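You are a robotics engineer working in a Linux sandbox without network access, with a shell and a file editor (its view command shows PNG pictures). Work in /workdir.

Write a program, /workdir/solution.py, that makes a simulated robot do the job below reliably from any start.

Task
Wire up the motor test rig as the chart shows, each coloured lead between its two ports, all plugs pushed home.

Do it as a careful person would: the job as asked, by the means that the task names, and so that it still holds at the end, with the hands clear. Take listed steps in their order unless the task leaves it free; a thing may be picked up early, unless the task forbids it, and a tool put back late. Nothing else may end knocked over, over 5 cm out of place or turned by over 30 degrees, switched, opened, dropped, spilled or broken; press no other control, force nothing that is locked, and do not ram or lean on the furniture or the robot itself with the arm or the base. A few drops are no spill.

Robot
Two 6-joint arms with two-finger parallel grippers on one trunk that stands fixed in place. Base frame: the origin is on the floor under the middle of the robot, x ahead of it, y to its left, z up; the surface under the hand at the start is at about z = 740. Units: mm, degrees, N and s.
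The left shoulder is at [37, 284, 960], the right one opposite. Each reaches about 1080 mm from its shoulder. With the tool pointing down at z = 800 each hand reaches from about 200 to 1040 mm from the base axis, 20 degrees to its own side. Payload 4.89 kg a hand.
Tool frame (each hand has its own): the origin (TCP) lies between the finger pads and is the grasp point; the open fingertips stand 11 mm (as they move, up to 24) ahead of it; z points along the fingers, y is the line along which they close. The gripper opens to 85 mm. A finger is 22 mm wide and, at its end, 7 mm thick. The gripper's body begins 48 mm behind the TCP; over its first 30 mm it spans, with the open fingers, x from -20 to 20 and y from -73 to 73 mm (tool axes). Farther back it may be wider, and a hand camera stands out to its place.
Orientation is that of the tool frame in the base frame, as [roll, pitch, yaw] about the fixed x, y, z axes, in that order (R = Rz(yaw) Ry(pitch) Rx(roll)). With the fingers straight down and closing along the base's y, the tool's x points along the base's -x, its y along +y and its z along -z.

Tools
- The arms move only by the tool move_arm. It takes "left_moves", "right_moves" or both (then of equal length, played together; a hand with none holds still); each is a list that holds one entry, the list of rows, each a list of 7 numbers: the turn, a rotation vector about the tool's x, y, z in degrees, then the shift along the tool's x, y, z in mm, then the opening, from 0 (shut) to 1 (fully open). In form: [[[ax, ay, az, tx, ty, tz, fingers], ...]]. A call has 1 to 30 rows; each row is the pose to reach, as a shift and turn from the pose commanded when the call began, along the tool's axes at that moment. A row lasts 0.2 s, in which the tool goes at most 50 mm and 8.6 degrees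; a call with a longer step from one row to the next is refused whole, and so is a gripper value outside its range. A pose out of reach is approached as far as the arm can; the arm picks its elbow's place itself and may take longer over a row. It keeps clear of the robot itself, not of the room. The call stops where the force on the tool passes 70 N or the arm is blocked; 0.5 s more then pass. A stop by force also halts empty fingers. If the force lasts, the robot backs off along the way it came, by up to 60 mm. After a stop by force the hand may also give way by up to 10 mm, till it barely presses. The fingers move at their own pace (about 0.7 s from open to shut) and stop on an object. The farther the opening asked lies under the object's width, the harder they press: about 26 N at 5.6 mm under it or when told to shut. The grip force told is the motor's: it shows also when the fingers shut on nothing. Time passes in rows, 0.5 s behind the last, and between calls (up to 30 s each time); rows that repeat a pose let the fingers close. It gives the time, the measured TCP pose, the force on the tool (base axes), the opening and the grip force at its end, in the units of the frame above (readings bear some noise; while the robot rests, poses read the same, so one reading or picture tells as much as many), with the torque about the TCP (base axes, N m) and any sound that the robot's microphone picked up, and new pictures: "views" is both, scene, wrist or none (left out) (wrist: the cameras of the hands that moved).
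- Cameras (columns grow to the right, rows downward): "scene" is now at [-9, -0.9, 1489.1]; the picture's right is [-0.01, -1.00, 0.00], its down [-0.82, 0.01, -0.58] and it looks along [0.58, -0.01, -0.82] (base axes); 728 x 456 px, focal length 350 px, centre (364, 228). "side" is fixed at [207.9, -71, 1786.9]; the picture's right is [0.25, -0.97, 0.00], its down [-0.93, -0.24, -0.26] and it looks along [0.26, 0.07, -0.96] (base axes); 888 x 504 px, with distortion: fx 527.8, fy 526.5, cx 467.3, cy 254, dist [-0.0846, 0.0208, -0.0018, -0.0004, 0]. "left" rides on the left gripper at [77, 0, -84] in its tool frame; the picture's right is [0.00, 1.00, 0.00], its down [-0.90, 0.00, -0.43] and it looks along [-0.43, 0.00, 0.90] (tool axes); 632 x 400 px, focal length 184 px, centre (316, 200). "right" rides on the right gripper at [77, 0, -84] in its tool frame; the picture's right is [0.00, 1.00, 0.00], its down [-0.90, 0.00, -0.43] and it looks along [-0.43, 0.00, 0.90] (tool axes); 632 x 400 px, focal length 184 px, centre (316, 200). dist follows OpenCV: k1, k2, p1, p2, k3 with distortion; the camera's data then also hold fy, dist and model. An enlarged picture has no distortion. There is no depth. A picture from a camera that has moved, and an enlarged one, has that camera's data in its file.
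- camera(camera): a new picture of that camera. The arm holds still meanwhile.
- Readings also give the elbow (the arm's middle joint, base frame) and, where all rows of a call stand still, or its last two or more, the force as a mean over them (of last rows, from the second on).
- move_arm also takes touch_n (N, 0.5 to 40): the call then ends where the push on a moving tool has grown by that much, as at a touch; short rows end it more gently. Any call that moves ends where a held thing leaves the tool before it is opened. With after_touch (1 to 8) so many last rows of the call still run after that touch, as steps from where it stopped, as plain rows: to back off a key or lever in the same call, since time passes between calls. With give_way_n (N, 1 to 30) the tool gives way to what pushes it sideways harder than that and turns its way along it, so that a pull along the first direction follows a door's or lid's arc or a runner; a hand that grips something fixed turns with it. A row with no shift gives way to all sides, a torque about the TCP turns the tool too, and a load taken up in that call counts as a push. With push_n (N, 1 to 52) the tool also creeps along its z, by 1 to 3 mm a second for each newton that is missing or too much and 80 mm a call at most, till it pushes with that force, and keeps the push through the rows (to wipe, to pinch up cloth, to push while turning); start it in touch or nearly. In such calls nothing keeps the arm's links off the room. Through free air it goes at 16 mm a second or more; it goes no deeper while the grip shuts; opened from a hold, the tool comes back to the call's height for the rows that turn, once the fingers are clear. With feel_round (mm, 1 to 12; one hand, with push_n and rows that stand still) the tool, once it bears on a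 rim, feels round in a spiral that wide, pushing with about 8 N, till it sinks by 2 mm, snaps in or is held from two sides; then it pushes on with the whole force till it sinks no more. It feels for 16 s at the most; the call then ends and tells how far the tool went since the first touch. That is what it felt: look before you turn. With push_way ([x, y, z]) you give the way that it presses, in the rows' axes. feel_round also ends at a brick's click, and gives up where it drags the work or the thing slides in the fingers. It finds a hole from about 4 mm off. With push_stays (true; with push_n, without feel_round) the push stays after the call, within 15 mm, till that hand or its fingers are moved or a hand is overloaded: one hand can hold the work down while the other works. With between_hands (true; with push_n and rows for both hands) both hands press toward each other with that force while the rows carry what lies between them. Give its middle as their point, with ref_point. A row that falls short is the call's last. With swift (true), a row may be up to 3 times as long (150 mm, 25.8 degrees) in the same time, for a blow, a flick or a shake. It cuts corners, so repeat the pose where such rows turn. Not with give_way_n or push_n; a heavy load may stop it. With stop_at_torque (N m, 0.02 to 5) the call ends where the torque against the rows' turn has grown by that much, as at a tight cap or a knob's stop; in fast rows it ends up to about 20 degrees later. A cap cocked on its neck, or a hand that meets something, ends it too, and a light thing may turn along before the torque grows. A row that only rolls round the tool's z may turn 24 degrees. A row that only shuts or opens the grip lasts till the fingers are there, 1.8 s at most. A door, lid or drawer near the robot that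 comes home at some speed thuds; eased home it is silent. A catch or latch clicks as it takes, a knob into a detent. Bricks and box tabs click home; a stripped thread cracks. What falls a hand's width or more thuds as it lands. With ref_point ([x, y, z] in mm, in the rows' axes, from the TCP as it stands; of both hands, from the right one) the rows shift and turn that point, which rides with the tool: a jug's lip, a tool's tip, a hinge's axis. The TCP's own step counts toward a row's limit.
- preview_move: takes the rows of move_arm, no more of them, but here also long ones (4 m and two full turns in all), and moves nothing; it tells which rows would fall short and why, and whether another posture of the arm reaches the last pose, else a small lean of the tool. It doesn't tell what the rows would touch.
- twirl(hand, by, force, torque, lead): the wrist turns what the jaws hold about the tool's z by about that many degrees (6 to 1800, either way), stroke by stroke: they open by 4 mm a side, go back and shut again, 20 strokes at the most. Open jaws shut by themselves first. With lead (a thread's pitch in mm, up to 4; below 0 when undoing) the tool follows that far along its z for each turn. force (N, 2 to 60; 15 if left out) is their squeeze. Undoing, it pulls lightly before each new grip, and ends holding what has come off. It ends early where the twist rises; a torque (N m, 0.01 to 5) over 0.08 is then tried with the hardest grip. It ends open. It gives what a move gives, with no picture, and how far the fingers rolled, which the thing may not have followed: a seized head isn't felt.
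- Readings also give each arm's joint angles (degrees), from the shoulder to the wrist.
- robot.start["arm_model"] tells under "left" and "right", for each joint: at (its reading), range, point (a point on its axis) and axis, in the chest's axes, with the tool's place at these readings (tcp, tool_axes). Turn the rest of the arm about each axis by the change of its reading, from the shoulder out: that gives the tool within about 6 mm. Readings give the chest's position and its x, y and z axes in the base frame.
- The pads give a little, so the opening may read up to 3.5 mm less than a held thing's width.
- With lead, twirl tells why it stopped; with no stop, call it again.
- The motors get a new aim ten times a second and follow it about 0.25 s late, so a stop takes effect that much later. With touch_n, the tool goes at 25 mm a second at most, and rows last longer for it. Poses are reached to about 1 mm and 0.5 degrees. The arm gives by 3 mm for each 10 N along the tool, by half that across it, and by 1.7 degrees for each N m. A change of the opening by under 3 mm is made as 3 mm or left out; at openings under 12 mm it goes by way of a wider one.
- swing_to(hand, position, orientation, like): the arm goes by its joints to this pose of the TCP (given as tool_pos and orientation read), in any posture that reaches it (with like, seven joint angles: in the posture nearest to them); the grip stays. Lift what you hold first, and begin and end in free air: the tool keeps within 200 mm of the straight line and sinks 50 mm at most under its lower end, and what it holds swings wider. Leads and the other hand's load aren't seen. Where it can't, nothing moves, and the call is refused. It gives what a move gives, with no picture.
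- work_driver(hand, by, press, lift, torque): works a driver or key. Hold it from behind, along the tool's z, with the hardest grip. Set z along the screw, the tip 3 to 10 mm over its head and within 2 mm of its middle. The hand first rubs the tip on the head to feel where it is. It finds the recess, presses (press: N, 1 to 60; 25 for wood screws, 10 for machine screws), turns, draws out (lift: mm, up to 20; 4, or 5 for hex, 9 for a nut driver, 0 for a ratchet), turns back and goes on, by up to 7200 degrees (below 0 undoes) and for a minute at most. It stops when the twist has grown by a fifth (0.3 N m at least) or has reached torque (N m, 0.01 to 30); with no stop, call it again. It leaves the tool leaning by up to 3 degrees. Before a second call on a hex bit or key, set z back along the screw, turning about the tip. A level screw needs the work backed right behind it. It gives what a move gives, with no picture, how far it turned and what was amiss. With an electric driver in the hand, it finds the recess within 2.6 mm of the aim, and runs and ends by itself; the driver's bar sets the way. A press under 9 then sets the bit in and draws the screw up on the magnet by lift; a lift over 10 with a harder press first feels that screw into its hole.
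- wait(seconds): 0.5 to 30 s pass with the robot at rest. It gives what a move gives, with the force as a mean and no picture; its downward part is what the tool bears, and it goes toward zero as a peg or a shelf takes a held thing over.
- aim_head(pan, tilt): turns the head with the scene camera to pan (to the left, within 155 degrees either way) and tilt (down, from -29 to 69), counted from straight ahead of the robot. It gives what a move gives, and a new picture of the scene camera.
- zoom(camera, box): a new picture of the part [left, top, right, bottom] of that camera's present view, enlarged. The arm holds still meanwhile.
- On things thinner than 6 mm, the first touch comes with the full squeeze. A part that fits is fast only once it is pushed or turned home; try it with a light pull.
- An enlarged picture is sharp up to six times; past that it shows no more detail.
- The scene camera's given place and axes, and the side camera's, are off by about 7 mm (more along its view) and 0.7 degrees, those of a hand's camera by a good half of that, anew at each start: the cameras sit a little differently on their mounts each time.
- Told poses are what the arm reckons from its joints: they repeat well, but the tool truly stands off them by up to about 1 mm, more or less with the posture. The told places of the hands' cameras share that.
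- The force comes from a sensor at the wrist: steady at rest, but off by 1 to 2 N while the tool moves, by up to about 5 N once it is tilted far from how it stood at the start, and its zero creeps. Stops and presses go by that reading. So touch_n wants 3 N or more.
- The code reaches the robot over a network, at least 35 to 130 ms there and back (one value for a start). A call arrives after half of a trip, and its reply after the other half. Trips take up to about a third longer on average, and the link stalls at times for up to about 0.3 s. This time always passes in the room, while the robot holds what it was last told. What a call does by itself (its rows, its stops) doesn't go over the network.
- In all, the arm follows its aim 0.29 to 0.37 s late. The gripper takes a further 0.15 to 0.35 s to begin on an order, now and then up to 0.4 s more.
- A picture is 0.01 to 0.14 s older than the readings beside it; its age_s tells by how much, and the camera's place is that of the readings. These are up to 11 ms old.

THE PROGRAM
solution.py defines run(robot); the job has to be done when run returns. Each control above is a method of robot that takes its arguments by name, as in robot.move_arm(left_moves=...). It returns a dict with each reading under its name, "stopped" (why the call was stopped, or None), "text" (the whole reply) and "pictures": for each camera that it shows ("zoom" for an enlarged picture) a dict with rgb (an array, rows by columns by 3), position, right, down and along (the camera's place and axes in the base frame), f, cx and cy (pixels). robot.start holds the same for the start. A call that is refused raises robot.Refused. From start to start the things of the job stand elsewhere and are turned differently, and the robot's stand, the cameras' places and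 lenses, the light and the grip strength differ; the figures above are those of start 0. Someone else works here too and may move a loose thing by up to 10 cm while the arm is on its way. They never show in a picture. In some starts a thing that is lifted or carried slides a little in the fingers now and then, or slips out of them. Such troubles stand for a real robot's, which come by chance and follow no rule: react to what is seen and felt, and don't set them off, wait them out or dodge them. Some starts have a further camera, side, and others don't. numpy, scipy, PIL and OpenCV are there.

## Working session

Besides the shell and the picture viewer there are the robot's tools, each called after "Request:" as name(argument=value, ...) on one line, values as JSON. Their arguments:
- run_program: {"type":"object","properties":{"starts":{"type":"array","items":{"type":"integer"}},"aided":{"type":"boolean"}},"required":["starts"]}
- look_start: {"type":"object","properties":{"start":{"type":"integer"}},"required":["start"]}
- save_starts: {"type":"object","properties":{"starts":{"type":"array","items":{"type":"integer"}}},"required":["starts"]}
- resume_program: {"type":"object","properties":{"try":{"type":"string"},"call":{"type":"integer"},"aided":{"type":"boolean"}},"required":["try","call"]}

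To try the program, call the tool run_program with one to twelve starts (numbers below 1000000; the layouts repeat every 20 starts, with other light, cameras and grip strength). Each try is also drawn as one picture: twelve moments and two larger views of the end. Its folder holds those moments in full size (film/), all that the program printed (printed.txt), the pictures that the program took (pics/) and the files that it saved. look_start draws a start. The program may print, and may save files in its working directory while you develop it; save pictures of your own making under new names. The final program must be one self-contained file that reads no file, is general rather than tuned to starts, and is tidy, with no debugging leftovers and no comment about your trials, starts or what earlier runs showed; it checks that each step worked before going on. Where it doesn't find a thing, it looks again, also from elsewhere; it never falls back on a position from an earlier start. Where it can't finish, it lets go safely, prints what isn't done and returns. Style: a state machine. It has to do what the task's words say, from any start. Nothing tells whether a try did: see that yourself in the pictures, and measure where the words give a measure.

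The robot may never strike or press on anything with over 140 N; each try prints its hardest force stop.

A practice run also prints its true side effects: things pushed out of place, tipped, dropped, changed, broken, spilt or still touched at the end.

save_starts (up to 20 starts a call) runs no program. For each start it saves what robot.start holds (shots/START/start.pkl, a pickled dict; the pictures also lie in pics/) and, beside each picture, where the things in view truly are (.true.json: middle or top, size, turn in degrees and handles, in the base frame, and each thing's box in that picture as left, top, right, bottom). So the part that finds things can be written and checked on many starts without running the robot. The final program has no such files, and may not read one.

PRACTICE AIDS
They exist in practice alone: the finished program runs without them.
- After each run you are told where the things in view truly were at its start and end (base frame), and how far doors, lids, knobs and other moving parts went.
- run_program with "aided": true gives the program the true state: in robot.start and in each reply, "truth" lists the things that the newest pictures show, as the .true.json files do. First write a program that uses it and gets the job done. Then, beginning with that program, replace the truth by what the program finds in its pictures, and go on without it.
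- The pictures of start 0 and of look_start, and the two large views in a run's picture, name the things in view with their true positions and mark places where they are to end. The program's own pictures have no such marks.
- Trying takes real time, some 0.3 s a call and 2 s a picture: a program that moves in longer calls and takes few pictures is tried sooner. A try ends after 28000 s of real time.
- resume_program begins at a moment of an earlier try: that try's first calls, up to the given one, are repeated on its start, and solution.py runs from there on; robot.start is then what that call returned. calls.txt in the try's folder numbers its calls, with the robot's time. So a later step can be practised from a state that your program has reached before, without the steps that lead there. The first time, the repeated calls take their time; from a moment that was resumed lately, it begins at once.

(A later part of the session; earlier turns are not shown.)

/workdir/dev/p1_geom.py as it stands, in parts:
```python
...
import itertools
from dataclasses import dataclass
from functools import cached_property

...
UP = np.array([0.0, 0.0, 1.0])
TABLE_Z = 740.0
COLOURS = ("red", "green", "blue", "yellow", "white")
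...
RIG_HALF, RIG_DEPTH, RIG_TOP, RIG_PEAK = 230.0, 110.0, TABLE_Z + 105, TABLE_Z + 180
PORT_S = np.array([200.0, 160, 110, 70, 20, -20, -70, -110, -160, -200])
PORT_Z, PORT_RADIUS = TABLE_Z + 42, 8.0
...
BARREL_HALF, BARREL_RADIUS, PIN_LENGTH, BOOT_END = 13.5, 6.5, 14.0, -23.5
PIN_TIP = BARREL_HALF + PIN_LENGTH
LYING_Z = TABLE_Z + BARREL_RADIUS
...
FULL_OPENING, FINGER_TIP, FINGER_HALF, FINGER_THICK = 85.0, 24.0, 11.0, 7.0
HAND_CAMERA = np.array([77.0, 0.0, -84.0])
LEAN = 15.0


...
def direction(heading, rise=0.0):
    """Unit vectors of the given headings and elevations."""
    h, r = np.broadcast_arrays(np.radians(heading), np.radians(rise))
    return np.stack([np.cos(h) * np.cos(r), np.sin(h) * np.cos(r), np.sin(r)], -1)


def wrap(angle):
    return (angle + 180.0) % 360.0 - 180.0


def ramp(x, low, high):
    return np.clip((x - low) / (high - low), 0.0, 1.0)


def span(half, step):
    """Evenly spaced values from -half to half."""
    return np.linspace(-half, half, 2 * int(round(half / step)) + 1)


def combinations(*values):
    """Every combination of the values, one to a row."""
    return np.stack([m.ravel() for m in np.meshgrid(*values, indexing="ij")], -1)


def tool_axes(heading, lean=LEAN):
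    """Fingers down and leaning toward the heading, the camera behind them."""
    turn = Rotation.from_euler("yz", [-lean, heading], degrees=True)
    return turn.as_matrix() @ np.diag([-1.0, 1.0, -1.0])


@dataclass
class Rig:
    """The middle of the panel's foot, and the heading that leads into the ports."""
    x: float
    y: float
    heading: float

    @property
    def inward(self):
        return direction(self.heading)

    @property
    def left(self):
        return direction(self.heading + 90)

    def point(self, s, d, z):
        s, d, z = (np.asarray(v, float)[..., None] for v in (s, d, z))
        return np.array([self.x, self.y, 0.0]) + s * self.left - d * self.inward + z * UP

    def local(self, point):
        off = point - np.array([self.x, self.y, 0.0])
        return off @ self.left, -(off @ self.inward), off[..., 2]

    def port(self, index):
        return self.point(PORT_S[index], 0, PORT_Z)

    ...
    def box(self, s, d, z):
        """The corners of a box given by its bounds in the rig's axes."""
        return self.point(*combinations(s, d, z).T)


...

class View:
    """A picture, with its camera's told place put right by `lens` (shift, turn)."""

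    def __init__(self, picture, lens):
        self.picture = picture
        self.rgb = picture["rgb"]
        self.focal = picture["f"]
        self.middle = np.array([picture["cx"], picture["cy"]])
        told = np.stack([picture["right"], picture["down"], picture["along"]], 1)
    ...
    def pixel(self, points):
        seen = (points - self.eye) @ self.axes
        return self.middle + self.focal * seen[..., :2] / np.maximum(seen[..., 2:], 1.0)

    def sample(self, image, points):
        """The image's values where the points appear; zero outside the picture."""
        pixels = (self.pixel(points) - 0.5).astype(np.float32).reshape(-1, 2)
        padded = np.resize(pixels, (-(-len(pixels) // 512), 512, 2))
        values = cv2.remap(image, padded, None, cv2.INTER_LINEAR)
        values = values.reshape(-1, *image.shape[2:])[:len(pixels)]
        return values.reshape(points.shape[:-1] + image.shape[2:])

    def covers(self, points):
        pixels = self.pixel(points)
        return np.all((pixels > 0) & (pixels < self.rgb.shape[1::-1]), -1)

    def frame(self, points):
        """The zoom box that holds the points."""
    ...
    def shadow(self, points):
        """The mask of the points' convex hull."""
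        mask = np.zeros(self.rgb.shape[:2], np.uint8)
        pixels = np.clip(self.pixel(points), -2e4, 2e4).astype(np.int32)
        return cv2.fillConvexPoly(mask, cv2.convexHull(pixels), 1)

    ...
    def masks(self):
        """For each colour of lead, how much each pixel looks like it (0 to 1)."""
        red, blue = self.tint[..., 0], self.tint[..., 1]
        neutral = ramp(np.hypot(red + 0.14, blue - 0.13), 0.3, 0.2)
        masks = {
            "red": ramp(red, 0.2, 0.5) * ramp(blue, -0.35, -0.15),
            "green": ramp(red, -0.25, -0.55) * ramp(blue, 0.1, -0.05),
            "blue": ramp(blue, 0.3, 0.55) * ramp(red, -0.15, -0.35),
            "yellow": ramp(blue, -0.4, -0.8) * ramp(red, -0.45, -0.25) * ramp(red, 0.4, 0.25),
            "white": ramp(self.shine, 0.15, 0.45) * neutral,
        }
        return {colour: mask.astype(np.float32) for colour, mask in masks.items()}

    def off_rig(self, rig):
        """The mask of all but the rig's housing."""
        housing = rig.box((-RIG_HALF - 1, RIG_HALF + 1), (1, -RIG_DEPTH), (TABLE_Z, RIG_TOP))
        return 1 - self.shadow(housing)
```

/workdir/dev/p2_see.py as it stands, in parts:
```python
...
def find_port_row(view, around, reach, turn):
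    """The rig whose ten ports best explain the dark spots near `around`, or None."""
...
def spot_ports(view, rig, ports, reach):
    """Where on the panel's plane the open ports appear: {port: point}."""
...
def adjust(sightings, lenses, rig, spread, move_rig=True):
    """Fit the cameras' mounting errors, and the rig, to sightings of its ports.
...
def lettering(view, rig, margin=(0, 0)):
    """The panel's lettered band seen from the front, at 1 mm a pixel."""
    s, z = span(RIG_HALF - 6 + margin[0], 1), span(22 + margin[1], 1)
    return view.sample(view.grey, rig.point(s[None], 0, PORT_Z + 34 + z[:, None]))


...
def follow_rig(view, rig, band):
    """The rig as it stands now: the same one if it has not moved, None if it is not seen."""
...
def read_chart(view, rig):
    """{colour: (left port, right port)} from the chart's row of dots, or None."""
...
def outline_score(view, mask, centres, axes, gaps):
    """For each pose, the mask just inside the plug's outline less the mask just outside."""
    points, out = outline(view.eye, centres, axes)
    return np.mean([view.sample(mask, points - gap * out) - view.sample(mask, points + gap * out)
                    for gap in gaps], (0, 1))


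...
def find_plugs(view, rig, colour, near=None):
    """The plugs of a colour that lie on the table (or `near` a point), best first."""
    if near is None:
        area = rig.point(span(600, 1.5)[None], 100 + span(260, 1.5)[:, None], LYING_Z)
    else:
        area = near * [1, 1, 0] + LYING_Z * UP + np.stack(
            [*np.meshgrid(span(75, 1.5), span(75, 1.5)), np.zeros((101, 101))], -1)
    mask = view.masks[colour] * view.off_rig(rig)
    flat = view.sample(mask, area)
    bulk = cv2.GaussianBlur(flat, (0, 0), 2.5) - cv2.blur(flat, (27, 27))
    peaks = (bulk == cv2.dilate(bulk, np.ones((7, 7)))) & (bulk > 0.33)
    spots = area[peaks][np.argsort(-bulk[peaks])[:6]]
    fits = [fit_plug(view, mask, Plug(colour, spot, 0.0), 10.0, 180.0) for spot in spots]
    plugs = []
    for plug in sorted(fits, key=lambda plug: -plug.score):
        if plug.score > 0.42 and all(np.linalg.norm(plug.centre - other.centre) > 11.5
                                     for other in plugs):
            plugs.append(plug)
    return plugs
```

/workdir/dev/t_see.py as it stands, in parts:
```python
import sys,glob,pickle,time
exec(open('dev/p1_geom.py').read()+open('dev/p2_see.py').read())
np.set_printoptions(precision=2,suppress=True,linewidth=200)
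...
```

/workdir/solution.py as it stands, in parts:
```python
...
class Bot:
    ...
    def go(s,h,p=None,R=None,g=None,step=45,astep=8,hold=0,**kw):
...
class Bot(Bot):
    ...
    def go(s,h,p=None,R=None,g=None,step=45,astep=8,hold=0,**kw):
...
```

View /workdir/out/m.png

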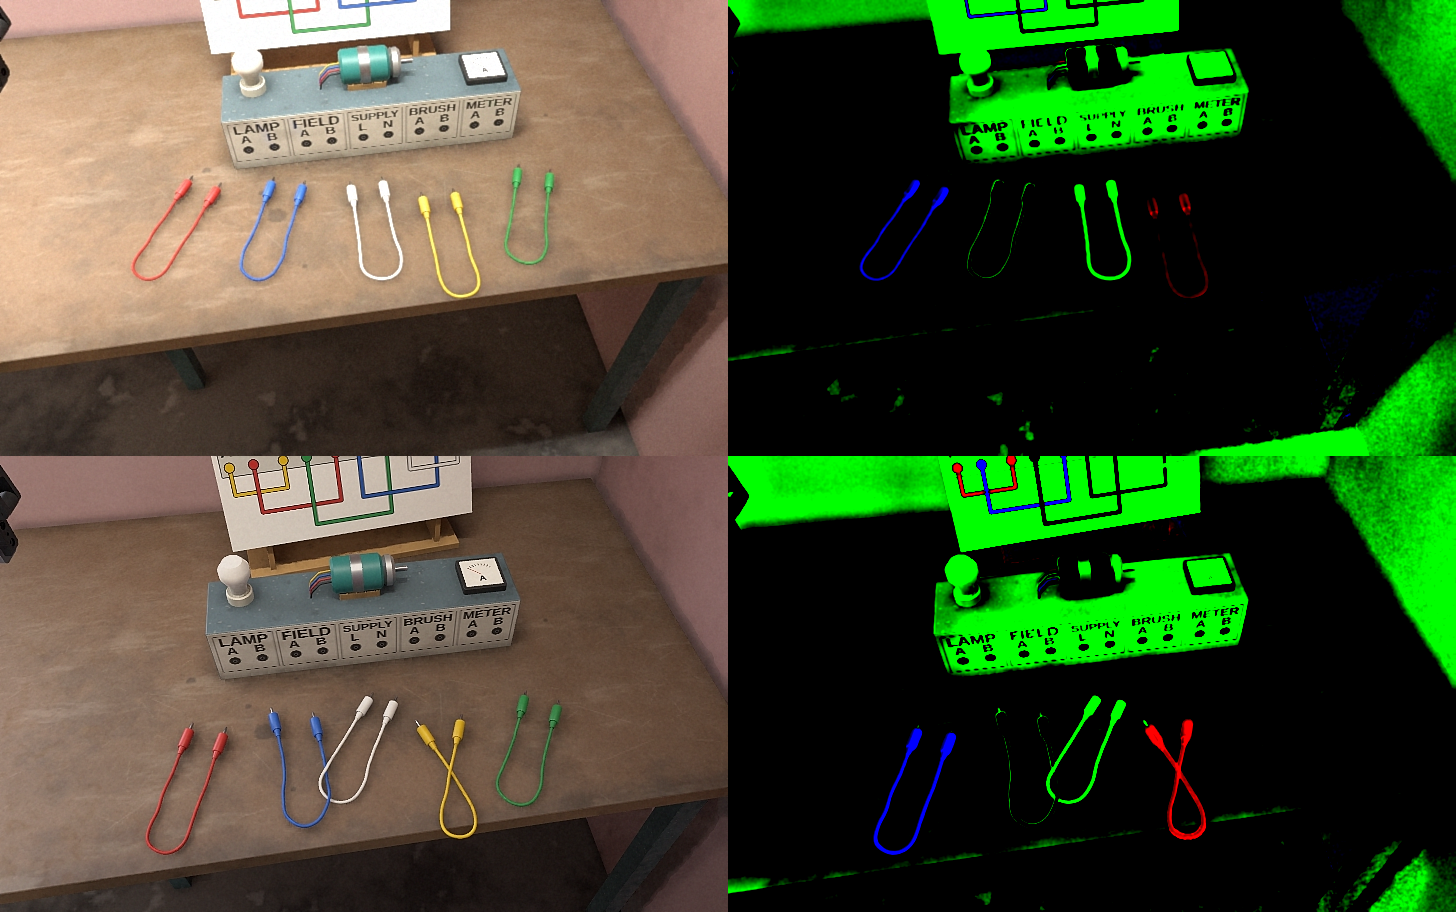

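```bash
cd /workdir && python - <<'E'
s=open('dev/p1_geom.py').read()
s=s.replace('''        masks = {
            "red": ramp(red, 0.2, 0.5) * ramp(blue, -0.35, -0.15),''','''        glare = 1 + ramp(self.rgb, 200, 250)
        masks = {
            "red": ramp(red * glare[..., 0], 0.25, 0.55) * ramp(blue, -0.35, -0.15),''')
s=s.replace('''"yellow": ramp(blue, -0.4, -0.8) * ramp(red, -0.45, -0.25) * ramp(red, 0.4, 0.25),''','''"yellow": ramp(blue * glare[..., 1], -0.4, -0.8) * ramp(np.abs(red), 0.4, 0.25),''')
a=s.index('def tool_axes'); b=s.index('@dataclass\nclass Rig')
s=s[:a]+'''def pose_at(position, heading, lean=LEAN):
    """A pose of a hand: x, y, z, heading, lean toward that heading, and roll."""
    return np.array([*position, heading, lean, 0.0])


def moved(pose, shift):
    return pose + np.pad(shift, (0, 3))


def tool_axes(pose):
    """The tool's axes: fingers down, the camera behind them."""
    turn = Rotation.from_euler("xyz", [pose[5], -pose[4], pose[3]], degrees=True)
    return turn.as_matrix() @ FINGERS_DOWN


'''+s[b:]
s=s.replace('''LEAN = 15.0
''','''FINGERS_DOWN = np.diag([-1.0, 1.0, -1.0])
LEAN, ROW_TIME = 15.0, 0.2
''')
s=s.replace("from dataclasses import dataclass\n","from collections import Counter\nfrom dataclasses import dataclass\nfrom enum import Enum, auto\n")
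open('dev/p1_geom.py','w').write(s)
s=open('dev/p2_see.py').read()
s=s.replace("plug.score > 0.42","plug.score > 0.62")
s+='''

def fit_held(view, colour, pose, grip):
    """The grip that best explains the plug seen between the fingers, and its score."""
    axes, mask = tool_axes(pose), view.masks[colour]
    ahead = direction(pose[3], pose[4] - grip.lean)
    best = np.zeros(3)
    stages = (((9, 1.0), (3, 1.0), (24, 6.0), (0.8, 1.6)), ((1, 0.2), (1, 0.2), (6, 1.5), (0.3, 0.8, 1.4)))
    for *ranges, gaps in stages:
        trials = best + combinations(*(span(*r) for r in ranges))
        pins = direction(pose[3], pose[4] - grip.lean + trials[:, 2])
        centres = (pose[:3] + axes @ grip.offset + trials[:, :1] * ahead + trials[:, 1:2] * axes[:, 1]
                   + GRIP_BACK * (pins - ahead))
        scores = outline_score(view, mask, centres, pins, gaps) - 0.002 * np.abs(trials[:, 2])
        index = scores.argmax()
        best = trials[index]
    score = outline_score(view, mask, centres[[index]], pins[[index]], (1.8,))[0]
    return Grip(axes.T @ (centres[index] - pose[:3]), grip.lean - best[2]), float(score)
'''
open('dev/p2_see.py','w').write(s)
E
cat > dev/p3_arm.py <<'E'


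# ---------------------------------------------------------------- the arms

class Setback(Exception):
    """A step did not work out."""


class Arm:
    """One arm, moved by poses in the base frame."""

    def __init__(self, robot, side):
        self.robot, self.side = robot, side
        self.sign = 1.0 if side == "left" else -1.0
        self.reading = robot.start
        self.pose = self.measured
        self.opening = min(self.width, FULL_OPENING)
        self.rest_pose = pose_at((380, 350 * self.sign, 1180), 0, 0)

    @property
    def measured(self):
        turn = Rotation.from_euler("xyz", self.reading[f"{self.side}_orientation"], degrees=True)
        roll, pitch, heading = Rotation.from_matrix(turn.as_matrix() @ FINGERS_DOWN).as_euler("xyz", degrees=True)
        return np.array([*self.reading[f"{self.side}_tool_pos"], heading, -pitch, roll])

    @property
    def width(self):
        return self.reading[f"{self.side}_gripper_width"]

    @property
    def holds_plug(self):
        return self.opening == 0 and abs(self.width - 2 * BARREL_RADIUS) < 2.5

    @property
    def heard_snap(self):
        return any("snap" in line for line in self.reading["text"].splitlines() if "heard" in line)

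    def stretch(self, point):
        """How far the point is from this arm's first joint, over the floor."""
        return np.hypot(point[0] - 60, point[1] - 420 * self.sign)

    def play(self, path, **options):
        """Run one call through the poses; True if nothing ended it early."""
        axes = tool_axes(self.pose)
        rows = [[*Rotation.from_matrix(axes.T @ tool_axes(pose)).as_rotvec(degrees=True),
                 *axes.T @ (pose[:3] - self.pose[:3]), self.opening / FULL_OPENING] for pose in path]
        self.reading = self.robot.move_arm(**{f"{self.side}_moves": [np.array(rows).tolist()]},
                                           views="none", **options)
        miss = np.abs(self.measured - path[-1])
        arrived = not self.reading["stopped"] and "push_n" not in options and miss.max() < 6
        self.pose = path[-1] if arrived else self.measured
        return arrived

    def attempt(self, *poses, speed=220.0, rest=0, **options):
        """Go in straight lines through the poses; True if the hand got there."""
        path = [self.pose]
        for pose in poses:
            start, change = path[-1], pose - path[-1]
            rows = max(np.linalg.norm(change[:3]) / (speed * ROW_TIME), np.abs(change[3:]).sum() / 8)
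            path += list(np.linspace(start, pose, int(rows) + 2)[1:])
        path = path[1:] + path[-1:] * rest
        return all(self.play(path[first:first + 30], **options) for first in range(0, len(path), 30))

    def move(self, *poses, **options):
        if not self.attempt(*poses, **options):
            raise Setback(f"the {self.side} arm stopped short ({self.reading['stopped']})")

    def fingers(self, opening):
        self.opening = opening
        self.attempt(rest=4)

    def feel(self, way, reach):
        """Press along `way` and feel round for the hole."""
        self.play([self.pose] * 3, push_n=12, feel_round=reach,
                  push_way=(tool_axes(self.pose).T @ way).tolist())

    def at_height(self, z):
        return moved(self.pose, UP * max(z - self.pose[2], 0))

    def travel(self, pose):
        """Go to the pose by way of the free air over the rig."""
        self.move(self.at_height(SAFE_Z), moved(pose, UP * max(SAFE_Z - pose[2], 0)), pose)

    def park(self):
        if np.abs(self.pose - self.rest_pose).max() > 3:
            self.travel(self.rest_pose)


# ---------------------------------------------------------------- planning

def hand_points(opening):
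    """Points over the gripper and its camera, in tool axes."""
    half = opening / 2
    levels = ((0, 11, half + 7), (8, 11, half + 14), (22, 13, half + 14), (37, 14, half + 16),
              (45, 14, half + 29), (56, 20, half + 32), (72, 20, 58), (93, 38, 66), (112, 38, 66),
              (150, 45, 45))
    body = [combinations(span(x, x), span(y, 9), [FINGER_TIP - height]) for height, x, y in levels]
    return np.concatenate(body + [HAND_CAMERA + combinations(*[(-22, 0, 22)] * 3)])


def clearance(rig, seated, pose, opening):
    """The room between the hand, coming straight down to the pose, and the rig with its plugs."""
    points = np.stack(rig.local(pose[:3] + hand_points(opening) @ tool_axes(pose).T), -1)
    boxes = np.array([(-RIG_HALF, -RIG_DEPTH, 0, RIG_HALF, 0, RIG_TOP),
                      (-RIG_HALF, -RIG_DEPTH, 0, RIG_HALF, -15, RIG_PEAK)]
                     + [(PORT_S[port] - 7, 0, 0, PORT_S[port] + 7, 40, PORT_Z + 7) for port in seated])
    outside = np.maximum(boxes[:, None, :3] - points, points - boxes[:, None, 3:])
    return np.linalg.norm(np.maximum(outside, 0), axis=2).min()


@dataclass
class Grasp:
    plug: Plug
    pose: np.ndarray
    opening: float
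    backward: bool
    cost: float


def plan_grasp(view, rig, seated, plug):
    """The way to take a lying plug that keeps the fingers clearest of all else, or None."""
    across = direction(plug.heading + 90)
    own = view.shadow(plug.centre + combinations((-15, 15), (-7, 7), (-5, 6)) @ [plug.axis, across, UP])
    clutter = (np.max(list(view.masks.values()), 0) * view.off_rig(rig) * (1 - own)).astype(np.float32)
    settings = ((26, 0, 0, 0.0), (21, 0, 0, 0.06), (24, 2.5, 0, 0.08), (24, -2.5, 0, 0.08),
                (28, 0, 12, 0.15), (28, 0, -12, 0.15), (32, 0, 24, 0.3), (32, 0, -24, 0.3))
    grasps = []
    for (opening, aside, skew, cost), lean, backward in itertools.product(settings, (LEAN, 27), (False, True)):
        heading = wrap(plug.heading + skew + 180 * backward)
        if abs(heading) > MAX_HEADING:
            continue
        pinch = plug.centre - (0 if backward else GRIP_BACK) * plug.axis + aside * across
        pose = pose_at(pinch, heading, lean)
        axes = tool_axes(pose)
        lowest = FINGER_TIP * axes[2, 2] - FINGER_HALF * abs(axes[2, 0])
        pose = moved(pose, axes[:, 2] * (TABLE_Z + TIP_CLEARANCE - lowest - LYING_Z) / axes[2, 2])
        room = clearance(rig, seated, pose, opening)
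        if room < 3:
            continue
        swept = combinations(span(FINGER_HALF + 2, 1.5), span(opening / 2 + FINGER_THICK + 1, 1), [-3])
        swept = pinch + swept @ [direction(heading), direction(heading + 90), UP]
        cost += (8 * view.sample(clutter, swept).mean() + 0.06 * max(8 - room, 0)
                 + 0.2 * (lean != LEAN) + 3 * backward)
        grasps.append(Grasp(plug, pose, opening, backward, cost))
    return min(grasps, key=lambda grasp: grasp.cost, default=None)


def free_spot(view, rig, colour, shunned, wanted):
    """The bare patch of table nearest `wanted` (s, d) that takes a lead, off the `shunned` spans of s."""
    bare = (np.linalg.norm(view.tint, axis=2) < 0.16) & (view.grey > 0.45 * np.median(view.grey))
    bare = cv2.morphologyEx(bare.astype(np.uint8), cv2.MORPH_CLOSE, np.ones((3, 3)))
    own = cv2.dilate((view.masks[colour] > 0.3).astype(np.uint8), np.ones((7, 7)))
    taken = 1 - np.maximum(bare, own * view.off_rig(rig)).astype(np.float32)
    patch = combinations(span(85, 2.5), 40 + span(85, 2.5))

    def cost(spot):
        points = rig.point(*(spot + patch).T, TABLE_Z)
        return (np.mean(view.sample(taken, points) + ~view.covers(points))
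                + 1e-4 * np.linalg.norm((spot - wanted) * [1, 2])
                + any(low - 60 < spot[0] < high + 60 for low, high in shunned))

    return min(combinations(np.arange(-340, 441, 20.0), np.arange(80, 161, 20.0)), key=cost)
E
cat > dev/p4_run.py <<'E'


# ---------------------------------------------------------------- the job

class State(Enum):
    SURVEY = auto()
    CALIBRATE = auto()
    LOOK = auto()
    PLAN = auto()
    GRASP = auto()
    UNPLUG = auto()
    CARRY = auto()
    ALIGN = auto()
    INSERT = auto()
    LAY = auto()
    VERIFY = auto()
    RECOVER = auto()
    DONE = auto()


@dataclass
class Job:
    """Take a plug to a port or, with no port, lay it on the table at `spot` (s, d)."""
    colour: str
    plug: Plug
    port: int = None
    spot: np.ndarray = None
    fly: bool = False
    mate_side: float = 1.0


class Wiring:
    """The state machine.  Each state is the method of its name and returns the next state."""

    def __init__(self, robot):
        self.robot = robot
        self.arms = [Arm(robot, "left"), Arm(robot, "right")]
        self.lenses = {camera: np.zeros(6) for camera in ("scene", "left", "right")}
        self.head = self.rig = self.chart = self.band = self.table = None
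        self.arm = self.job = self.grip = self.hole = None
        self.seated, self.loose = {}, {}
        self.tries = Counter()

    def run(self):
        state = State.SURVEY
        while state is not State.DONE:
            try:
                state = getattr(self, state.name.lower())()
            except (Setback, self.robot.Refused) as trouble:
                print(f"{state.name}: {trouble}")
                self.tries["setbacks"] += 1
                state = State.RECOVER
                if self.tries["setbacks"] > MAX_SETBACKS:
                    state = State.DONE
        self.finish()

    # ------------------------------------------------------------ pictures

    def zoom(self, camera, box):
        picture = self.robot.zoom(camera=camera, box=list(box))["pictures"]["zoom"]
        return View(picture, self.lenses[camera])

    def head_view(self, points):
        return self.zoom("scene", self.head.frame(points))

    def table_view(self):
        return self.head_view(self.rig.box((-400, 500), (-60, 290), [TABLE_Z]))

    def hand_view(self, arm, eye, heading, lean, box):
        """Put the arm's camera at `eye` and take a picture."""
        pose = pose_at(eye, heading, lean)
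        pose = moved(pose, -tool_axes(pose) @ HAND_CAMERA)
        if np.linalg.norm(pose[:3] - arm.pose[:3]) > 250:
            arm.travel(pose)
        else:
            arm.move(pose)
        return self.zoom(arm.side, box)

    def take_arm(self, *points):
        """Choose the arm that is handier for the points, and park the other."""
        self.arm, other = sorted(self.arms, key=lambda arm: max(map(arm.stretch, points)))
        other.park()
        return self.arm

    def park(self):
        for arm in self.arms:
            arm.park()

    def open_ports(self):
        return [port for port in range(len(PORT_S)) if port not in self.seated]

    def sighting(self, camera, view, reach):
        spots = spot_ports(view, self.rig, self.open_ports(), reach)
        if len(spots) < 3:
            return []
        return [(camera, view.picture, list(spots), view.pixel(np.array(list(spots.values()))))]

    # ------------------------------------------------------------ states

    def survey(self):
        """Find the rig and read the chart, from another angle at each try."""
        self.park()
        pan, tilt = HEAD_ANGLES[self.tries["survey"] % len(HEAD_ANGLES)]
        self.tries["survey"] += 1
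        picture = self.robot.aim_head(pan=pan, tilt=tilt)["pictures"]["scene"]
        self.head = View(picture, np.zeros(6))
        ahead = Rig(650, 12 * pan, 0)
        view = self.head_view(ahead.box((-480, 480), (-200, 250), [TABLE_Z]))
        self.rig = find_port_row(view, ahead, (250, 250), 30)
        if self.rig is None:
            raise Setback("the rig is not in sight")
        view = self.head_view(self.rig.box((-380, 380), (-130, -330), (TABLE_Z + 90, TABLE_Z + 300)))
        self.chart = read_chart(view, self.rig)
        if self.chart is None:
            raise Setback("the chart could not be read")
        return State.CALIBRATE

    def calibrate(self):
        """Measure the rig's place and the cameras' mounting errors on the row of ports."""
        sightings = []
        for arm in self.arms:
            for turn, lean, height, back in ((0, 10, 210, 140), (35, 30, 150, 180), (-35, 30, 150, 180)):
                heading = self.rig.heading + turn
                eye = self.rig.point(60 * arm.sign, 0, PORT_Z + height) - back * direction(heading)
                view = self.hand_view(arm, eye, heading, lean, (126, 20, 506, 260))
                if turn == 0:
                    self.rig = find_port_row(view, self.rig, (35, 45), 3) or self.rig
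                sightings += self.sighting(arm.side, view, 10)
                if not any(sighting[0] == arm.side for sighting in sightings):
                    raise Setback(f"the {arm.side} camera does not see the ports")
                self.lenses, self.rig, misfit = adjust(sightings, self.lenses, self.rig, (4, 0.5))
            arm.park()
        view = self.table_view()
        rough = find_port_row(view, self.rig, (40, 50), 3)
        spots = spot_ports(view, rough, self.open_ports(), 8) if rough else {}
        if misfit > 1.0 or len(spots) < 6:
            raise Setback("the cameras disagree about the ports")
        sighting = ("scene", view.picture, list(spots), view.pixel(np.array(list(spots.values()))))
        self.lenses, _, _ = adjust([sighting], self.lenses, self.rig, (8, 0.8), move_rig=False)
        self.band = lettering(View(view.picture, self.lenses["scene"]), self.rig)
        return State.LOOK

    def look(self):
        """See where the rig stands and where the loose plugs lie."""
        self.park()
        self.table = self.table_view()
        self.rig = follow_rig(self.table, self.rig, self.band) or self.rig
        self.loose = {colour: find_plugs(self.table, self.rig, colour)[:2] for colour in COLOURS}
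        return State.PLAN

    def plan(self):
        """Choose the next plug to move, and where to."""
        order = sorted(COLOURS, key=lambda colour: self.chart[colour][::-1], reverse=True)
        waiting = [colour for colour in order if any(port not in self.seated for port in self.chart[colour])]
        if not waiting:
            return State.VERIFY
        colour = waiting[0]
        ports = [port for port in self.chart[colour][::-1] if port not in self.seated]
        if len(ports) == 2:
            for other in waiting[1:]:
                if self.tries["aside", other] < 2 and any(self.in_loop(plug, colour) for plug in self.loose[other]):
                    self.tries["aside", other] += 1
                    return self.plan_aside(other, waiting[:waiting.index(other)])
        grasp = self.best_grasp(colour)
        if grasp is None:
            raise Setback(f"no {colour} plug can be taken")
        s = min(self.rig.local(plug.centre)[0] for plug in self.loose[colour])
        fly = len(ports) == 2 and s < max(PORT_S[[ports[0], *self.seated]]) + 70
        self.job = Job(colour, grasp.plug, port=ports[0], fly=fly)
        return State.GRASP

    def loop_span(self, colour):
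        """The stretch of the panel in front of which the lead will hang."""
        left, right = PORT_S[list(self.chart[colour])]
        return right - 8, left + 25

    def in_loop(self, plug, colour):
        s, d, _ = self.rig.local(plug.centre)
        low, high = self.loop_span(colour)
        return low < s < high and d < 185

    def best_grasp(self, colour):
        """The easiest grasp of the lead's loose plugs, the right-hand one for choice."""
        grasps = [plan_grasp(self.table, self.rig, self.seated, plug) for plug in self.loose[colour]]
        return min(filter(None, grasps), default=None,
                   key=lambda grasp: grasp.cost + 0.004 * self.rig.local(grasp.plug.centre)[0])

    def plan_aside(self, colour, earlier):
        """Plan to lay a lead where those wired earlier will not cover it."""
        grasp = self.best_grasp(colour)
        if grasp is None:
            return State.PLAN
        plug = grasp.plug
        side = sum((other.centre - plug.centre) @ direction(plug.heading + 90) for other in self.loose[colour])
        side = 1.0 if side >= 0 else -1.0
        wanted = PORT_S[self.chart[colour][1]] + 260, 110
        s, d = free_spot(self.table, self.rig, colour, [self.loop_span(c) for c in earlier], wanted)
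        self.job = Job(colour, plug, spot=np.array([s - 35 * side, d]), fly=True, mate_side=side)
        return State.GRASP

    def grasp(self):
        """Look at the plug from just over it, then go down and take it."""
        job, plug = self.job, self.job.plug
        goal = self.rig.point(*job.spot, LYING_Z) if job.port is None else self.rig.port(job.port)
        arm = self.take_arm(plug.centre, goal)
        grasp = plan_grasp(self.table, self.rig, self.seated, plug)
        arm.opening = grasp.opening
        arm.travel(moved(grasp.pose, HOVER * UP))
        for _ in range(4):
            view = self.zoom(arm.side, (166, 70, 466, 260))
            seen = find_plugs(view, self.rig, job.colour, near=plug.centre)
            plug = min(seen, key=lambda other: np.linalg.norm(other.centre - plug.centre), default=None)
            grasp = plug and plan_grasp(view, self.rig, self.seated, plug)
            if not grasp or np.linalg.norm(plug.centre - job.plug.centre) > 25:
                raise Setback(f"the {job.colour} plug is no longer as it lay")
            hover = moved(grasp.pose, HOVER * UP)
            settled = np.abs(hover - arm.pose).max() < 8
            arm.opening = grasp.opening
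            arm.move(hover, speed=80)
            if settled:
                break
        arm.move(moved(grasp.pose, 22 * UP), speed=80)
        arm.attempt(grasp.pose, speed=20, touch_n=6)
        if arm.measured[2] > grasp.pose[2] + 3:
            raise Setback("the fingers came down on something")
        arm.fingers(0)
        if not arm.holds_plug:
            raise Setback(f"the fingers shut to {arm.width} mm, not on the plug")
        pose = arm.measured
        offset = tool_axes(pose).T @ (plug.centre - pose[:3])
        self.grip = Grip(offset * [1, 0, 1], grasp.pose[4])
        return State.CARRY

    def holding(self, s, d, z):
        """The pose that holds the plug level at this place, pointing at the panel."""
        return self.grip.pose(self.rig.point(s, d, z), self.rig.heading)

    def bear(self, *poses, **options):
        self.arm.move(*poses, **options)
        if not self.arm.holds_plug:
            raise Setback("the plug slipped out of the fingers")

    def carry(self):
        """Lift the plug and bring it near its goal, dragging the lead or flying it over the others."""
        arm, job = self.arm, self.job
        s, d, _ = self.rig.local(self.grip.centre(arm.pose))
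        if job.port is None:
            goal_s, goal_d = job.spot
        else:
            goal_s, goal_d = PORT_S[job.port] + 50, 110
        if job.fly:
            lead_in = 0 if job.port is None else 90
            self.bear(arm.at_height(RIG_PEAK), self.holding(s, max(d, 80), FLYING_Z), speed=130)
            self.bear(self.holding(goal_s + lead_in, goal_d, FLYING_Z), speed=100, rest=4)
        else:
            self.bear(moved(arm.pose, 15 * UP), self.holding(s, max(d, 75), LYING_Z + 90), speed=110)
        self.bear(self.holding(goal_s, goal_d, LYING_Z + 90), speed=100)
        return State.LAY if job.port is None else State.ALIGN

    def lay(self):
        """Put the plug down on the table and let go."""
        arm = self.arm
        height = self.grip.centre(arm.pose)[2] - LYING_Z
        arm.attempt(moved(arm.pose, (15 - height) * UP), speed=80)
        arm.attempt(moved(arm.pose, -14 * UP), speed=20, touch_n=5)
        self.let_go()
        return State.LOOK

    def let_go(self):
        self.arm.fingers(22)
        self.arm.move(moved(self.arm.pose, HOVER * UP), speed=80)

    def align(self):
        """See how the plug lies in the fingers and where its port is."""
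        arm, job = self.arm, self.job
        self.bear(self.holding(PORT_S[job.port] + 50, 125, LYING_Z + 45), speed=100)
        view = self.zoom(arm.side, (246, 180, 386, 270))
        grip, score = fit_held(view, job.colour, arm.measured, self.grip)
        if score < 0.55 or not 8 < grip.lean < 32:
            raise Setback("the plug sits badly in the fingers")
        self.grip = grip
        self.bear(self.holding(PORT_S[job.port] + 25, 50, PORT_Z + 58), speed=100)
        view = self.zoom(arm.side, (216, 170, 416, 296))
        spot = spot_ports(view, self.rig, [job.port], 6).get(job.port)
        if spot is None:
            raise Setback(f"port {job.port + 1} is not where it was")
        self.hole = view.eye + (spot - view.eye) * (PORT_Z - view.eye[2]) / (spot[2] - view.eye[2])
        return State.INSERT

    def pin_depth(self):
        """How far the pin's tip is past the panel, by the arm's own reading."""
        return (self.grip.centre(self.arm.measured) - self.hole) @ self.rig.inward + PIN_TIP

    def push(self, depth, force):
        """Push on until the pin is that deep or the force is met; True if the plug snapped in."""
        shift = (depth - self.pin_depth()) * self.rig.inward
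        self.arm.attempt(moved(self.arm.pose, shift), speed=10, touch_n=force)
        return self.arm.heard_snap

    def insert(self):
        """Set the pin in the port, feeling for the hole if need be, and push the plug home."""
        arm, job = self.arm, self.job
        ready = self.grip.pose(self.hole - (PIN_TIP + 7) * self.rig.inward, self.rig.heading)
        self.bear(moved(ready, 30 * UP - 5 * self.rig.inward), ready, speed=60)
        self.bear(moved(arm.pose, ready[:3] - arm.measured[:3]))
        snapped = self.push(9, 10)
        if self.pin_depth() < 4:
            arm.feel(self.rig.inward, 5)
            snapped = arm.heard_snap
        if not snapped and self.pin_depth() < 4:
            raise Setback(f"the {job.colour} plug did not find its port")
        snapped = snapped or self.push(PIN_LENGTH + 7, 24)
        self.seated[job.port] = job.colour
        if not snapped:
            print("no snap")
        self.let_go()
        return State.LOOK

    def verify(self):
        return State.DONE

    def recover(self):
        """Put down whatever the hand holds, get clear, and look anew."""
        if self.band is None:
            return State.SURVEY
        arm = self.arm
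        if arm and arm.holds_plug and self.grip:
            s, d, z = self.rig.local(self.grip.centre(arm.pose))
            arm.attempt(moved(arm.pose, -max(130 - d, 0) * self.rig.inward), speed=60)
            return State.LAY
        if arm and arm.pose[2] < SAFE_Z:
            self.let_go()
        return State.LOOK

    def finish(self):
        self.park()
        print("seated", self.seated)


def run(robot):
    Wiring(robot).run()
E
python - <<'E'
s=open('/workdir/dev/p1_geom.py').read()
s=s.replace('''LEAN, ROW_TIME = 15.0, 0.2
''','''LEAN, MAX_HEADING, ROW_TIME = 15.0, 120.0, 0.2
GRIP_BACK, TIP_CLEARANCE, HOVER = 3.5, 1.3, 60.0
SAFE_Z, FLYING_Z = RIG_PEAK + 50, LYING_Z + 370

HEAD_ANGLES = ((0, 50), (0, 44), (15, 48), (-15, 48))
MAX_SETBACKS = 8
''')
s=s.replace('''class View:''','''@dataclass
class Grip:
    """A held plug: its middle in tool axes, and the hand's lean at which it lies level."""
    offset: np.ndarray
    lean: float

    def centre(self, pose):
        return pose[:3] + tool_axes(pose) @ self.offset

    def pose(self, centre, heading):
        pose = pose_at(centre, heading, self.lean)
        return moved(pose, -tool_axes(pose) @ self.offset)


class View:''')
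open('/workdir/dev/p1_geom.py','w').write(s)
E
cat > dev/tail.py <<'E'


# ================================================================ development only
import pickle, traceback
from PIL import Image
np.set_printoptions(precision=1, suppress=True, linewidth=200)
_log = open("log.txt", "w"); _pics = []
def log(*a): print(*a, file=_log, flush=True)
class _Spy:
    def __init__(s, robot): s.r = robot; s.start = robot.start; s.Refused = robot.Refused; s.n = 0; s.w = None; s.truth = None
    def __getattr__(s, name):
        def call(**kw):
            r = getattr(s.r, name)(**kw); s.n += 1
            if name == "move_arm":
                h = "left" if "left_moves" in kw else "right"; arm = s.w.arms[h == "right"]
                p = np.array(r[h + "_tool_pos"]); loc = np.array(s.w.rig.local(p)) if s.w.rig else p
                extra = [l[:150] for l in r["text"].split("\n") if not l.startswith(("left", "right", "time", "chest", "head", "truth"))]
                log(f"  #{s.n} t={r['time']} {h[0]} n={len(kw[h+'_moves'][0])}", {k: v for k, v in kw.items() if k in ("touch_n", "push_n", "feel_round")} or "", loc,
                    "F", r[h + "_contact_force"], "w", r[h + "_gripper_width"], r[h + "_grasp_force"], r["stopped"] or "", extra or "")
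            if name == "zoom":
                w = s.w; pic = dict(r["pictures"]["zoom"]); s.truth = r.get("truth")
                arm = None if kw["camera"] == "scene" else w.arms[kw["camera"] == "right"]
                ok, jpg = cv2.imencode(".png", pic["rgb"]); pic["rgb"] = jpg
                _pics.append(dict(n=s.n, state=w._state, camera=kw["camera"], pic=pic, truth=s.truth, lenses=dict(w.lenses), rig=w.rig and (w.rig.x, w.rig.y, w.rig.heading),
                                  pose=arm and arm.measured, seated=dict(w.seated), colour=w.job and w.job.colour, port=w.job and w.job.port, grip=w.grip and (w.grip.offset, w.grip.lean)))
                log(f"  #{s.n} zoom {kw['camera']}")
            return r
        return call
def _wrap(name):
    f = getattr(Wiring, name)
    def g(self):
        self._state = name; log(name.upper())
        try: r = f(self)
        except Setback as e:
            log("SETBACK", e); raise
        if name == "look":
            log("   rig", np.array([self.rig.x, self.rig.y, self.rig.heading]), *[f"{c[0]}({self.rig.local(p.centre)[0]:.0f},{self.rig.local(p.centre)[1]:.0f},{p.heading-self.rig.heading:.0f}|{p.score:.2f})" for c in COLOURS for p in self.loose.get(c, [])])
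        if name == "plan" and self.job: log("   job", self.job.colour, self.job.port, self.job.spot, "fly" * bool(self.job.fly), self.job.plug and np.array(self.rig.local(self.job.plug.centre)))
        if name in ("grasp", "align") and self.grip: log("   grip", self.grip.offset, round(self.grip.lean, 1))
        if name == "align": log("   hole off", np.array(self.rig.local(self.hole)) - [PORT_S[self.job.port], 0, PORT_Z])
        return r
    setattr(Wiring, name, g)
for _s in State:
    if hasattr(Wiring, _s.name.lower()): _wrap(_s.name.lower())
_push = Wiring.push
def _p(self, *a):
    r = _push(self, *a); log("   push", a, "depth %.1f" % self.pin_depth(), "snap" * bool(r)); return r
Wiring.push = _p
_fit_held = fit_held
def fit_held(*a):
    r = _fit_held(*a); log("   held", r[0].offset, "%.1f score %.2f" % (r[0].lean, r[1])); return r
_plan_grasp = plan_grasp
def plan_grasp(*a):
    r = _plan_grasp(*a); log("   grasp?", r and (r.opening, r.pose[3:5] - [r.plug.heading, 0], r.backward, round(float(r.cost), 2), round(r.plug.score, 2))); return r
def run(robot):
    spy = _Spy(robot); w = spy.w = Wiring(spy); w._state = None
    try: w.run()
    except Exception: traceback.print_exc(file=_log); traceback.print_exc()
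    pickle.dump(_pics, open("pics.pkl", "wb"))
E
cat > dev/build.sh <<'E'
#!/bin/sh
cd /workdir; cat dev/p1_geom.py dev/p2_see.py dev/p3_arm.py dev/p4_run.py > dev/clean.py
if [ "$1" = clean ]; then cp dev/clean.py solution.py; else cat dev/clean.py dev/tail.py $1 > solution.py; fi
python -m py_compile solution.py && wc -l dev/clean.py
E
chmod +x dev/build.sh; dev/build.sh; python -m pyflakes dev/clean.py 2>&1 | head; python dev/t_see.py 2>&1 | grep -v "^    [lr]" | cut -c1-250 | tail -22
```

```text
997 dev/clean.py
python3.13: No module named pyflakes
   scene [ 3.47 -0.53 -2.22  0.06  0.41  0.22] 0.08768411774578673
   r(1.1,-0.4,5|0.63) g(-1.4,-0.4,0|0.95) g(-1.8,-0.3,0|0.94) b(-1.4,0.5,0|0.98) b(-0.7,0.6,0|0.97) w(-0.2,-0.0,0|0.92) w(0.0,-0.3,0|0.90) 0.5
   r(-0.8,-0.0,0|0.96) r(-0.9,1.5,0|0.95) g(-2.2,-0.1,0|1.00) g(-1.7,-0.2,0|1.00) b(-1.5,0.1,-1|1.00) b(-0.8,0.2,0|1.00) y(-0.6,1.1,-2|0.67) y(-0.7,-0.4,1|0.66) w(-2.3,0.0,1|1.00) w(-1.5,0.3,1|0.99)
runs/009_start3 [676.29 -68.48  10.  ] [] 0.4
  scene ports 10 chart {'red': (1, 4), 'green': (3, 6), 'blue': (5, 8), 'yellow': (0, 2), 'white': (7, 9)}
   scene [-0.09 -0.94 -2.64  0.09 -0.1   1.  ] 0.1129015744179943
   r(-0.5,1.5,-3|0.64) r(-0.7,2.6,-1|0.63) g(-3.0,0.1,-1|0.95) g(-3.4,-0.2,-1|0.95) b(-2.5,-0.1,0|0.98) b(-1.6,0.5,0|0.98) w(-1.0,-0.0,0|0.93) w(-1.8,0.5,0|0.92) 0.5
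   r(-2.5,1.1,-1|0.93) r(-2.6,0.6,-1|0.84) g(-2.9,-0.2,0|1.00) g(-2.5,0.0,-1|1.00) b(-3.2,-0.2,0|1.00) b(-2.7,0.3,0|1.00) y(-2.6,0.1,1|0.99) y(-1.9,0.6,-1|0.85) w(-3.2,0.2,0|1.00) w(-3.0,-0.1,-1|0.99)
runs/009_start5 [713.03 -17.4    8.  ] [] 0.4
  scene ports 10 chart None
runs/009_start6 [573.44 -42.84   5.  ] [] 0.4
  scene ports 10 chart {'red': (1, 4), 'green': (3, 6), 'blue': (5, 8), 'yellow': (0, 2), 'white': (7, 9)}
   scene [-0.12 -1.   -0.51  0.21  0.31 -0.38] 0.07881683068368776
   r(-0.4,1.8,-2|0.64) r(-0.3,1.8,-3|0.63) g(-1.2,0.3,-1|0.95) g(-1.6,-0.2,-1|0.94) b(-2.2,0.8,0|0.98) b(-1.5,0.8,1|0.95) w(-1.0,1.1,0|0.91) w(-1.5,1.0,0|0.89) 0.5
   r(-1.0,1.6,0|0.84) r(-0.1,1.5,-1|0.77) g(-2.9,1.0,0|1.00) g(-2.4,1.3,0|1.00) b(-2.3,1.7,0|1.00) b(-2.2,1.3,0|1.00) y(-2.1,1.8,-1|0.92) y(-2.6,1.3,-1|0.90) w(-1.8,1.5,0|1.00) w(-2.8,2.1,1|0.99)
runs/009_start7 [737.43  36.12   9.  ] [] 0.4
  scene ports 10 chart {'red': (1, 4), 'green': (3, 6), 'blue': (5, 8), 'yellow': (0, 2), 'white': (7, 9)}
   scene [ 3.87  0.28 10.5  -0.27 -0.1  -0.34] 0.12118046684497201
   r(-4.5,-3.3,1|0.86) r(-4.1,-2.5,0|0.86) g(-1.0,-0.5,0|0.95) g(-0.9,-0.2,0|0.94) b(-2.9,-1.3,1|0.95) b(-4.2,-1.1,1|0.89) y(-4.4,0.8,4|0.63) w(-1.5,-0.5,0|0.90) w(-1.2,-0.6,2|0.85) 0.5
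   r(-2.7,0.1,0|0.84) r(-2.8,-0.5,-1|0.83) g(-2.2,-0.3,0|1.00) g(-2.2,-0.3,0|1.00) b(-3.0,-0.3,1|1.00) b(-1.9,-1.0,0|1.00) y(-2.3,0.2,0|0.86) y(-1.3,-1.4,2|0.68) w(-3.0,-1.8,0|1.00) w(-3.5,-0.3,1|0.94)
runs/009_start9 [620.28  53.18   6.  ] [] 0.4
  scene ports 10 chart None
```

```bash
cd /workdir && sed -i 's/ramp(self.rgb, 200, 250)/ramp(self.rgb, 200.0, 250.0)/' dev/p1_geom.py && dev/build.sh; wc -l dev/p?_*.py; python dev/t_see.py 2>&1 | grep  "^   r(" | cut -c1-250
```

```text
997 dev/clean.py
  248 dev/p1_geom.py
  246 dev/p2_see.py
  162 dev/p3_arm.py
  341 dev/p4_run.py
  997 total
   r(-0.6,0.7,0|0.96) r(-1.3,1.0,0|0.96) g(-2.3,0.9,-1|0.94) g(-2.6,1.6,0|0.91) b(-1.2,0.5,0|0.98) b(-1.6,0.6,1|0.97) y(-2.8,1.4,0|0.92) y(-2.4,1.1,0|0.90) w(0.0,0.5,1|0.86) w(-0.2,0.5,-1|0.82) 0.6
   r(-1.4,0.9,0|1.00) r(-1.5,0.7,0|0.95) g(-2.5,0.9,0|1.00) g(-2.6,0.6,0|1.00) b(-2.1,0.6,0|1.00) b(-2.3,0.6,0|1.00) y(-2.3,1.1,0|1.00) y(-2.3,1.1,0|1.00) w(-1.4,-0.0,0|0.99) w(-1.3,1.5,1|0.89)
   r(-3.9,0.7,0|0.95) r(-3.7,0.9,0|0.93) g(-2.6,0.4,0|0.92) g(-2.3,-0.4,-1|0.92) b(-3.0,0.1,1|0.97) b(-3.3,-0.3,0|0.96) y(-3.6,0.8,1|0.87) y(-3.7,0.5,0|0.86) w(-1.6,0.3,-1|0.90) w(-1.2,0.6,-1|0.89) 0.5
   r(-2.4,1.2,0|1.00) r(-2.8,1.1,0|1.00) g(-3.1,0.0,-1|1.00) g(-3.8,0.5,0|1.00) b(-2.3,-0.3,0|1.00) b(-2.7,-0.5,0|1.00) y(-4.0,0.4,0|1.00) y(-3.5,0.5,1|1.00) w(-2.7,0.1,0|0.99) w(-3.7,0.6,1|0.99)
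   r(-1.2,-0.3,0|0.97) r(-2.1,-0.2,0|0.96) g(-1.7,-1.5,-2|0.94) g(-1.4,-1.0,-2|0.93) b(-1.7,-0.8,1|0.99) b(-1.4,-0.6,0|0.98) y(-1.7,-0.2,0|0.92) y(-1.9,-0.5,-1|0.91) w(-0.7,-0.2,0|0.98) w(0.1,-0.8,-1|0.98) 0.6
   r(-1.6,-0.1,0|1.00) r(-1.4,-0.0,0|1.00) g(-2.2,-0.9,0|1.00) g(-1.7,-0.3,0|1.00) b(-1.5,-0.0,0|1.00) b(-2.3,-0.4,0|1.00) y(-2.4,-0.0,0|1.00) y(-2.3,-0.3,-1|1.00) w(-2.0,0.3,1|1.00) w(-0.6,-0.5,0|1.00)
   r(-3.6,-0.7,0|0.98) r(-3.5,-1.2,0|0.97) g(-2.4,0.3,0|0.94) g(-2.9,0.5,0|0.94) b(-3.6,-0.0,0|0.98) b(-4.1,0.7,0|0.96) y(-3.6,-0.9,178|0.80) y(-3.5,-0.5,-180|0.77) w(-2.1,0.7,0|0.93) w(-1.4,0.9,-1|0.89) 0.6
   r(-3.2,-0.1,0|1.00) r(-3.2,0.0,-1|1.00) g(-2.0,0.4,0|1.00) g(-2.0,0.3,0|1.00) b(-3.3,0.1,0|1.00) b(-3.5,1.1,1|0.99) y(-2.8,0.2,-180|0.99) y(-4.0,0.4,179|0.96) w(-2.7,0.4,0|0.99) w(-3.2,-0.1,0|0.99)
   r(-0.9,0.5,1|0.95) r(-0.9,0.7,1|0.94) g(-1.4,-0.4,0|0.95) g(-1.8,-0.3,0|0.94) b(-1.4,0.5,0|0.98) b(-0.7,0.6,0|0.97) y(-2.6,-0.1,0|0.88) y(-1.5,-0.2,0|0.87) w(-0.2,-0.0,0|0.92) w(0.0,-0.3,0|0.90) 0.6
   r(-1.4,0.4,0|1.00) r(-1.2,0.9,0|1.00) g(-2.2,-0.1,0|1.00) g(-1.7,-0.2,0|1.00) b(-1.5,0.1,-1|1.00) b(-0.8,0.2,0|1.00) y(-1.9,0.1,-1|1.00) y(-2.1,0.4,-1|0.99) w(-2.3,0.0,1|1.00) w(-1.5,0.3,1|0.99)
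   r(-2.5,0.1,-1|0.96) r(-2.9,1.0,0|0.94) g(-3.0,0.1,-1|0.95) g(-3.4,-0.2,-1|0.95) b(-2.5,-0.1,0|0.98) b(-1.6,0.5,0|0.98) y(-3.3,0.6,-1|0.85) y(-3.8,0.3,-2|0.84) w(-1.0,-0.0,0|0.93) w(-1.8,0.5,0|0.92) 0.6
   r(-3.0,-0.0,-1|1.00) r(-2.6,0.6,-1|1.00) g(-2.9,-0.2,0|1.00) g(-2.5,0.0,-1|1.00) b(-3.2,-0.2,0|1.00) b(-2.7,0.3,0|1.00) y(-2.9,-0.1,0|1.00) y(-2.7,-0.1,0|1.00) w(-3.2,0.2,0|1.00) w(-3.0,-0.1,-1|0.99)
   r(-2.0,0.7,0|0.96) r(-1.3,0.5,-1|0.91) g(-1.2,0.3,-1|0.95) g(-1.6,-0.2,-1|0.94) b(-2.2,0.8,0|0.98) b(-1.5,0.8,1|0.95) y(-2.7,0.2,-1|0.91) y(-2.3,0.4,-1|0.89) w(-1.0,1.1,0|0.91) w(-1.5,1.0,0|0.89) 0.5
   r(-0.8,0.8,0|1.00) r(-1.0,0.9,0|0.99) g(-2.9,1.0,0|1.00) g(-2.4,1.3,0|1.00) b(-2.3,1.7,0|1.00) b(-2.2,1.3,0|1.00) y(-3.1,0.9,0|1.00) y(-2.9,1.1,-1|1.00) w(-1.8,1.5,0|1.00) w(-2.8,2.1,1|0.99)
   r(-4.2,-2.5,0|0.94) r(-3.8,-1.9,0|0.93) g(-1.0,-0.5,0|0.95) g(-0.9,-0.2,0|0.94) b(-2.9,-1.3,1|0.95) b(-4.2,-1.1,1|0.89) y(-1.6,-1.0,0|0.94) y(-2.3,-0.4,0|0.86) w(-1.5,-0.5,0|0.90) w(-1.2,-0.6,2|0.85) 0.6
   r(-3.0,-0.5,0|1.00) r(-3.4,-0.9,0|1.00) g(-2.2,-0.3,0|1.00) g(-2.2,-0.3,0|1.00) b(-3.0,-0.3,1|1.00) b(-1.9,-1.0,0|1.00) y(-2.7,-0.7,0|0.99) y(-3.2,-0.4,1|0.99) w(-3.0,-1.8,0|1.00) w(-3.5,-0.3,1|0.94)
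```

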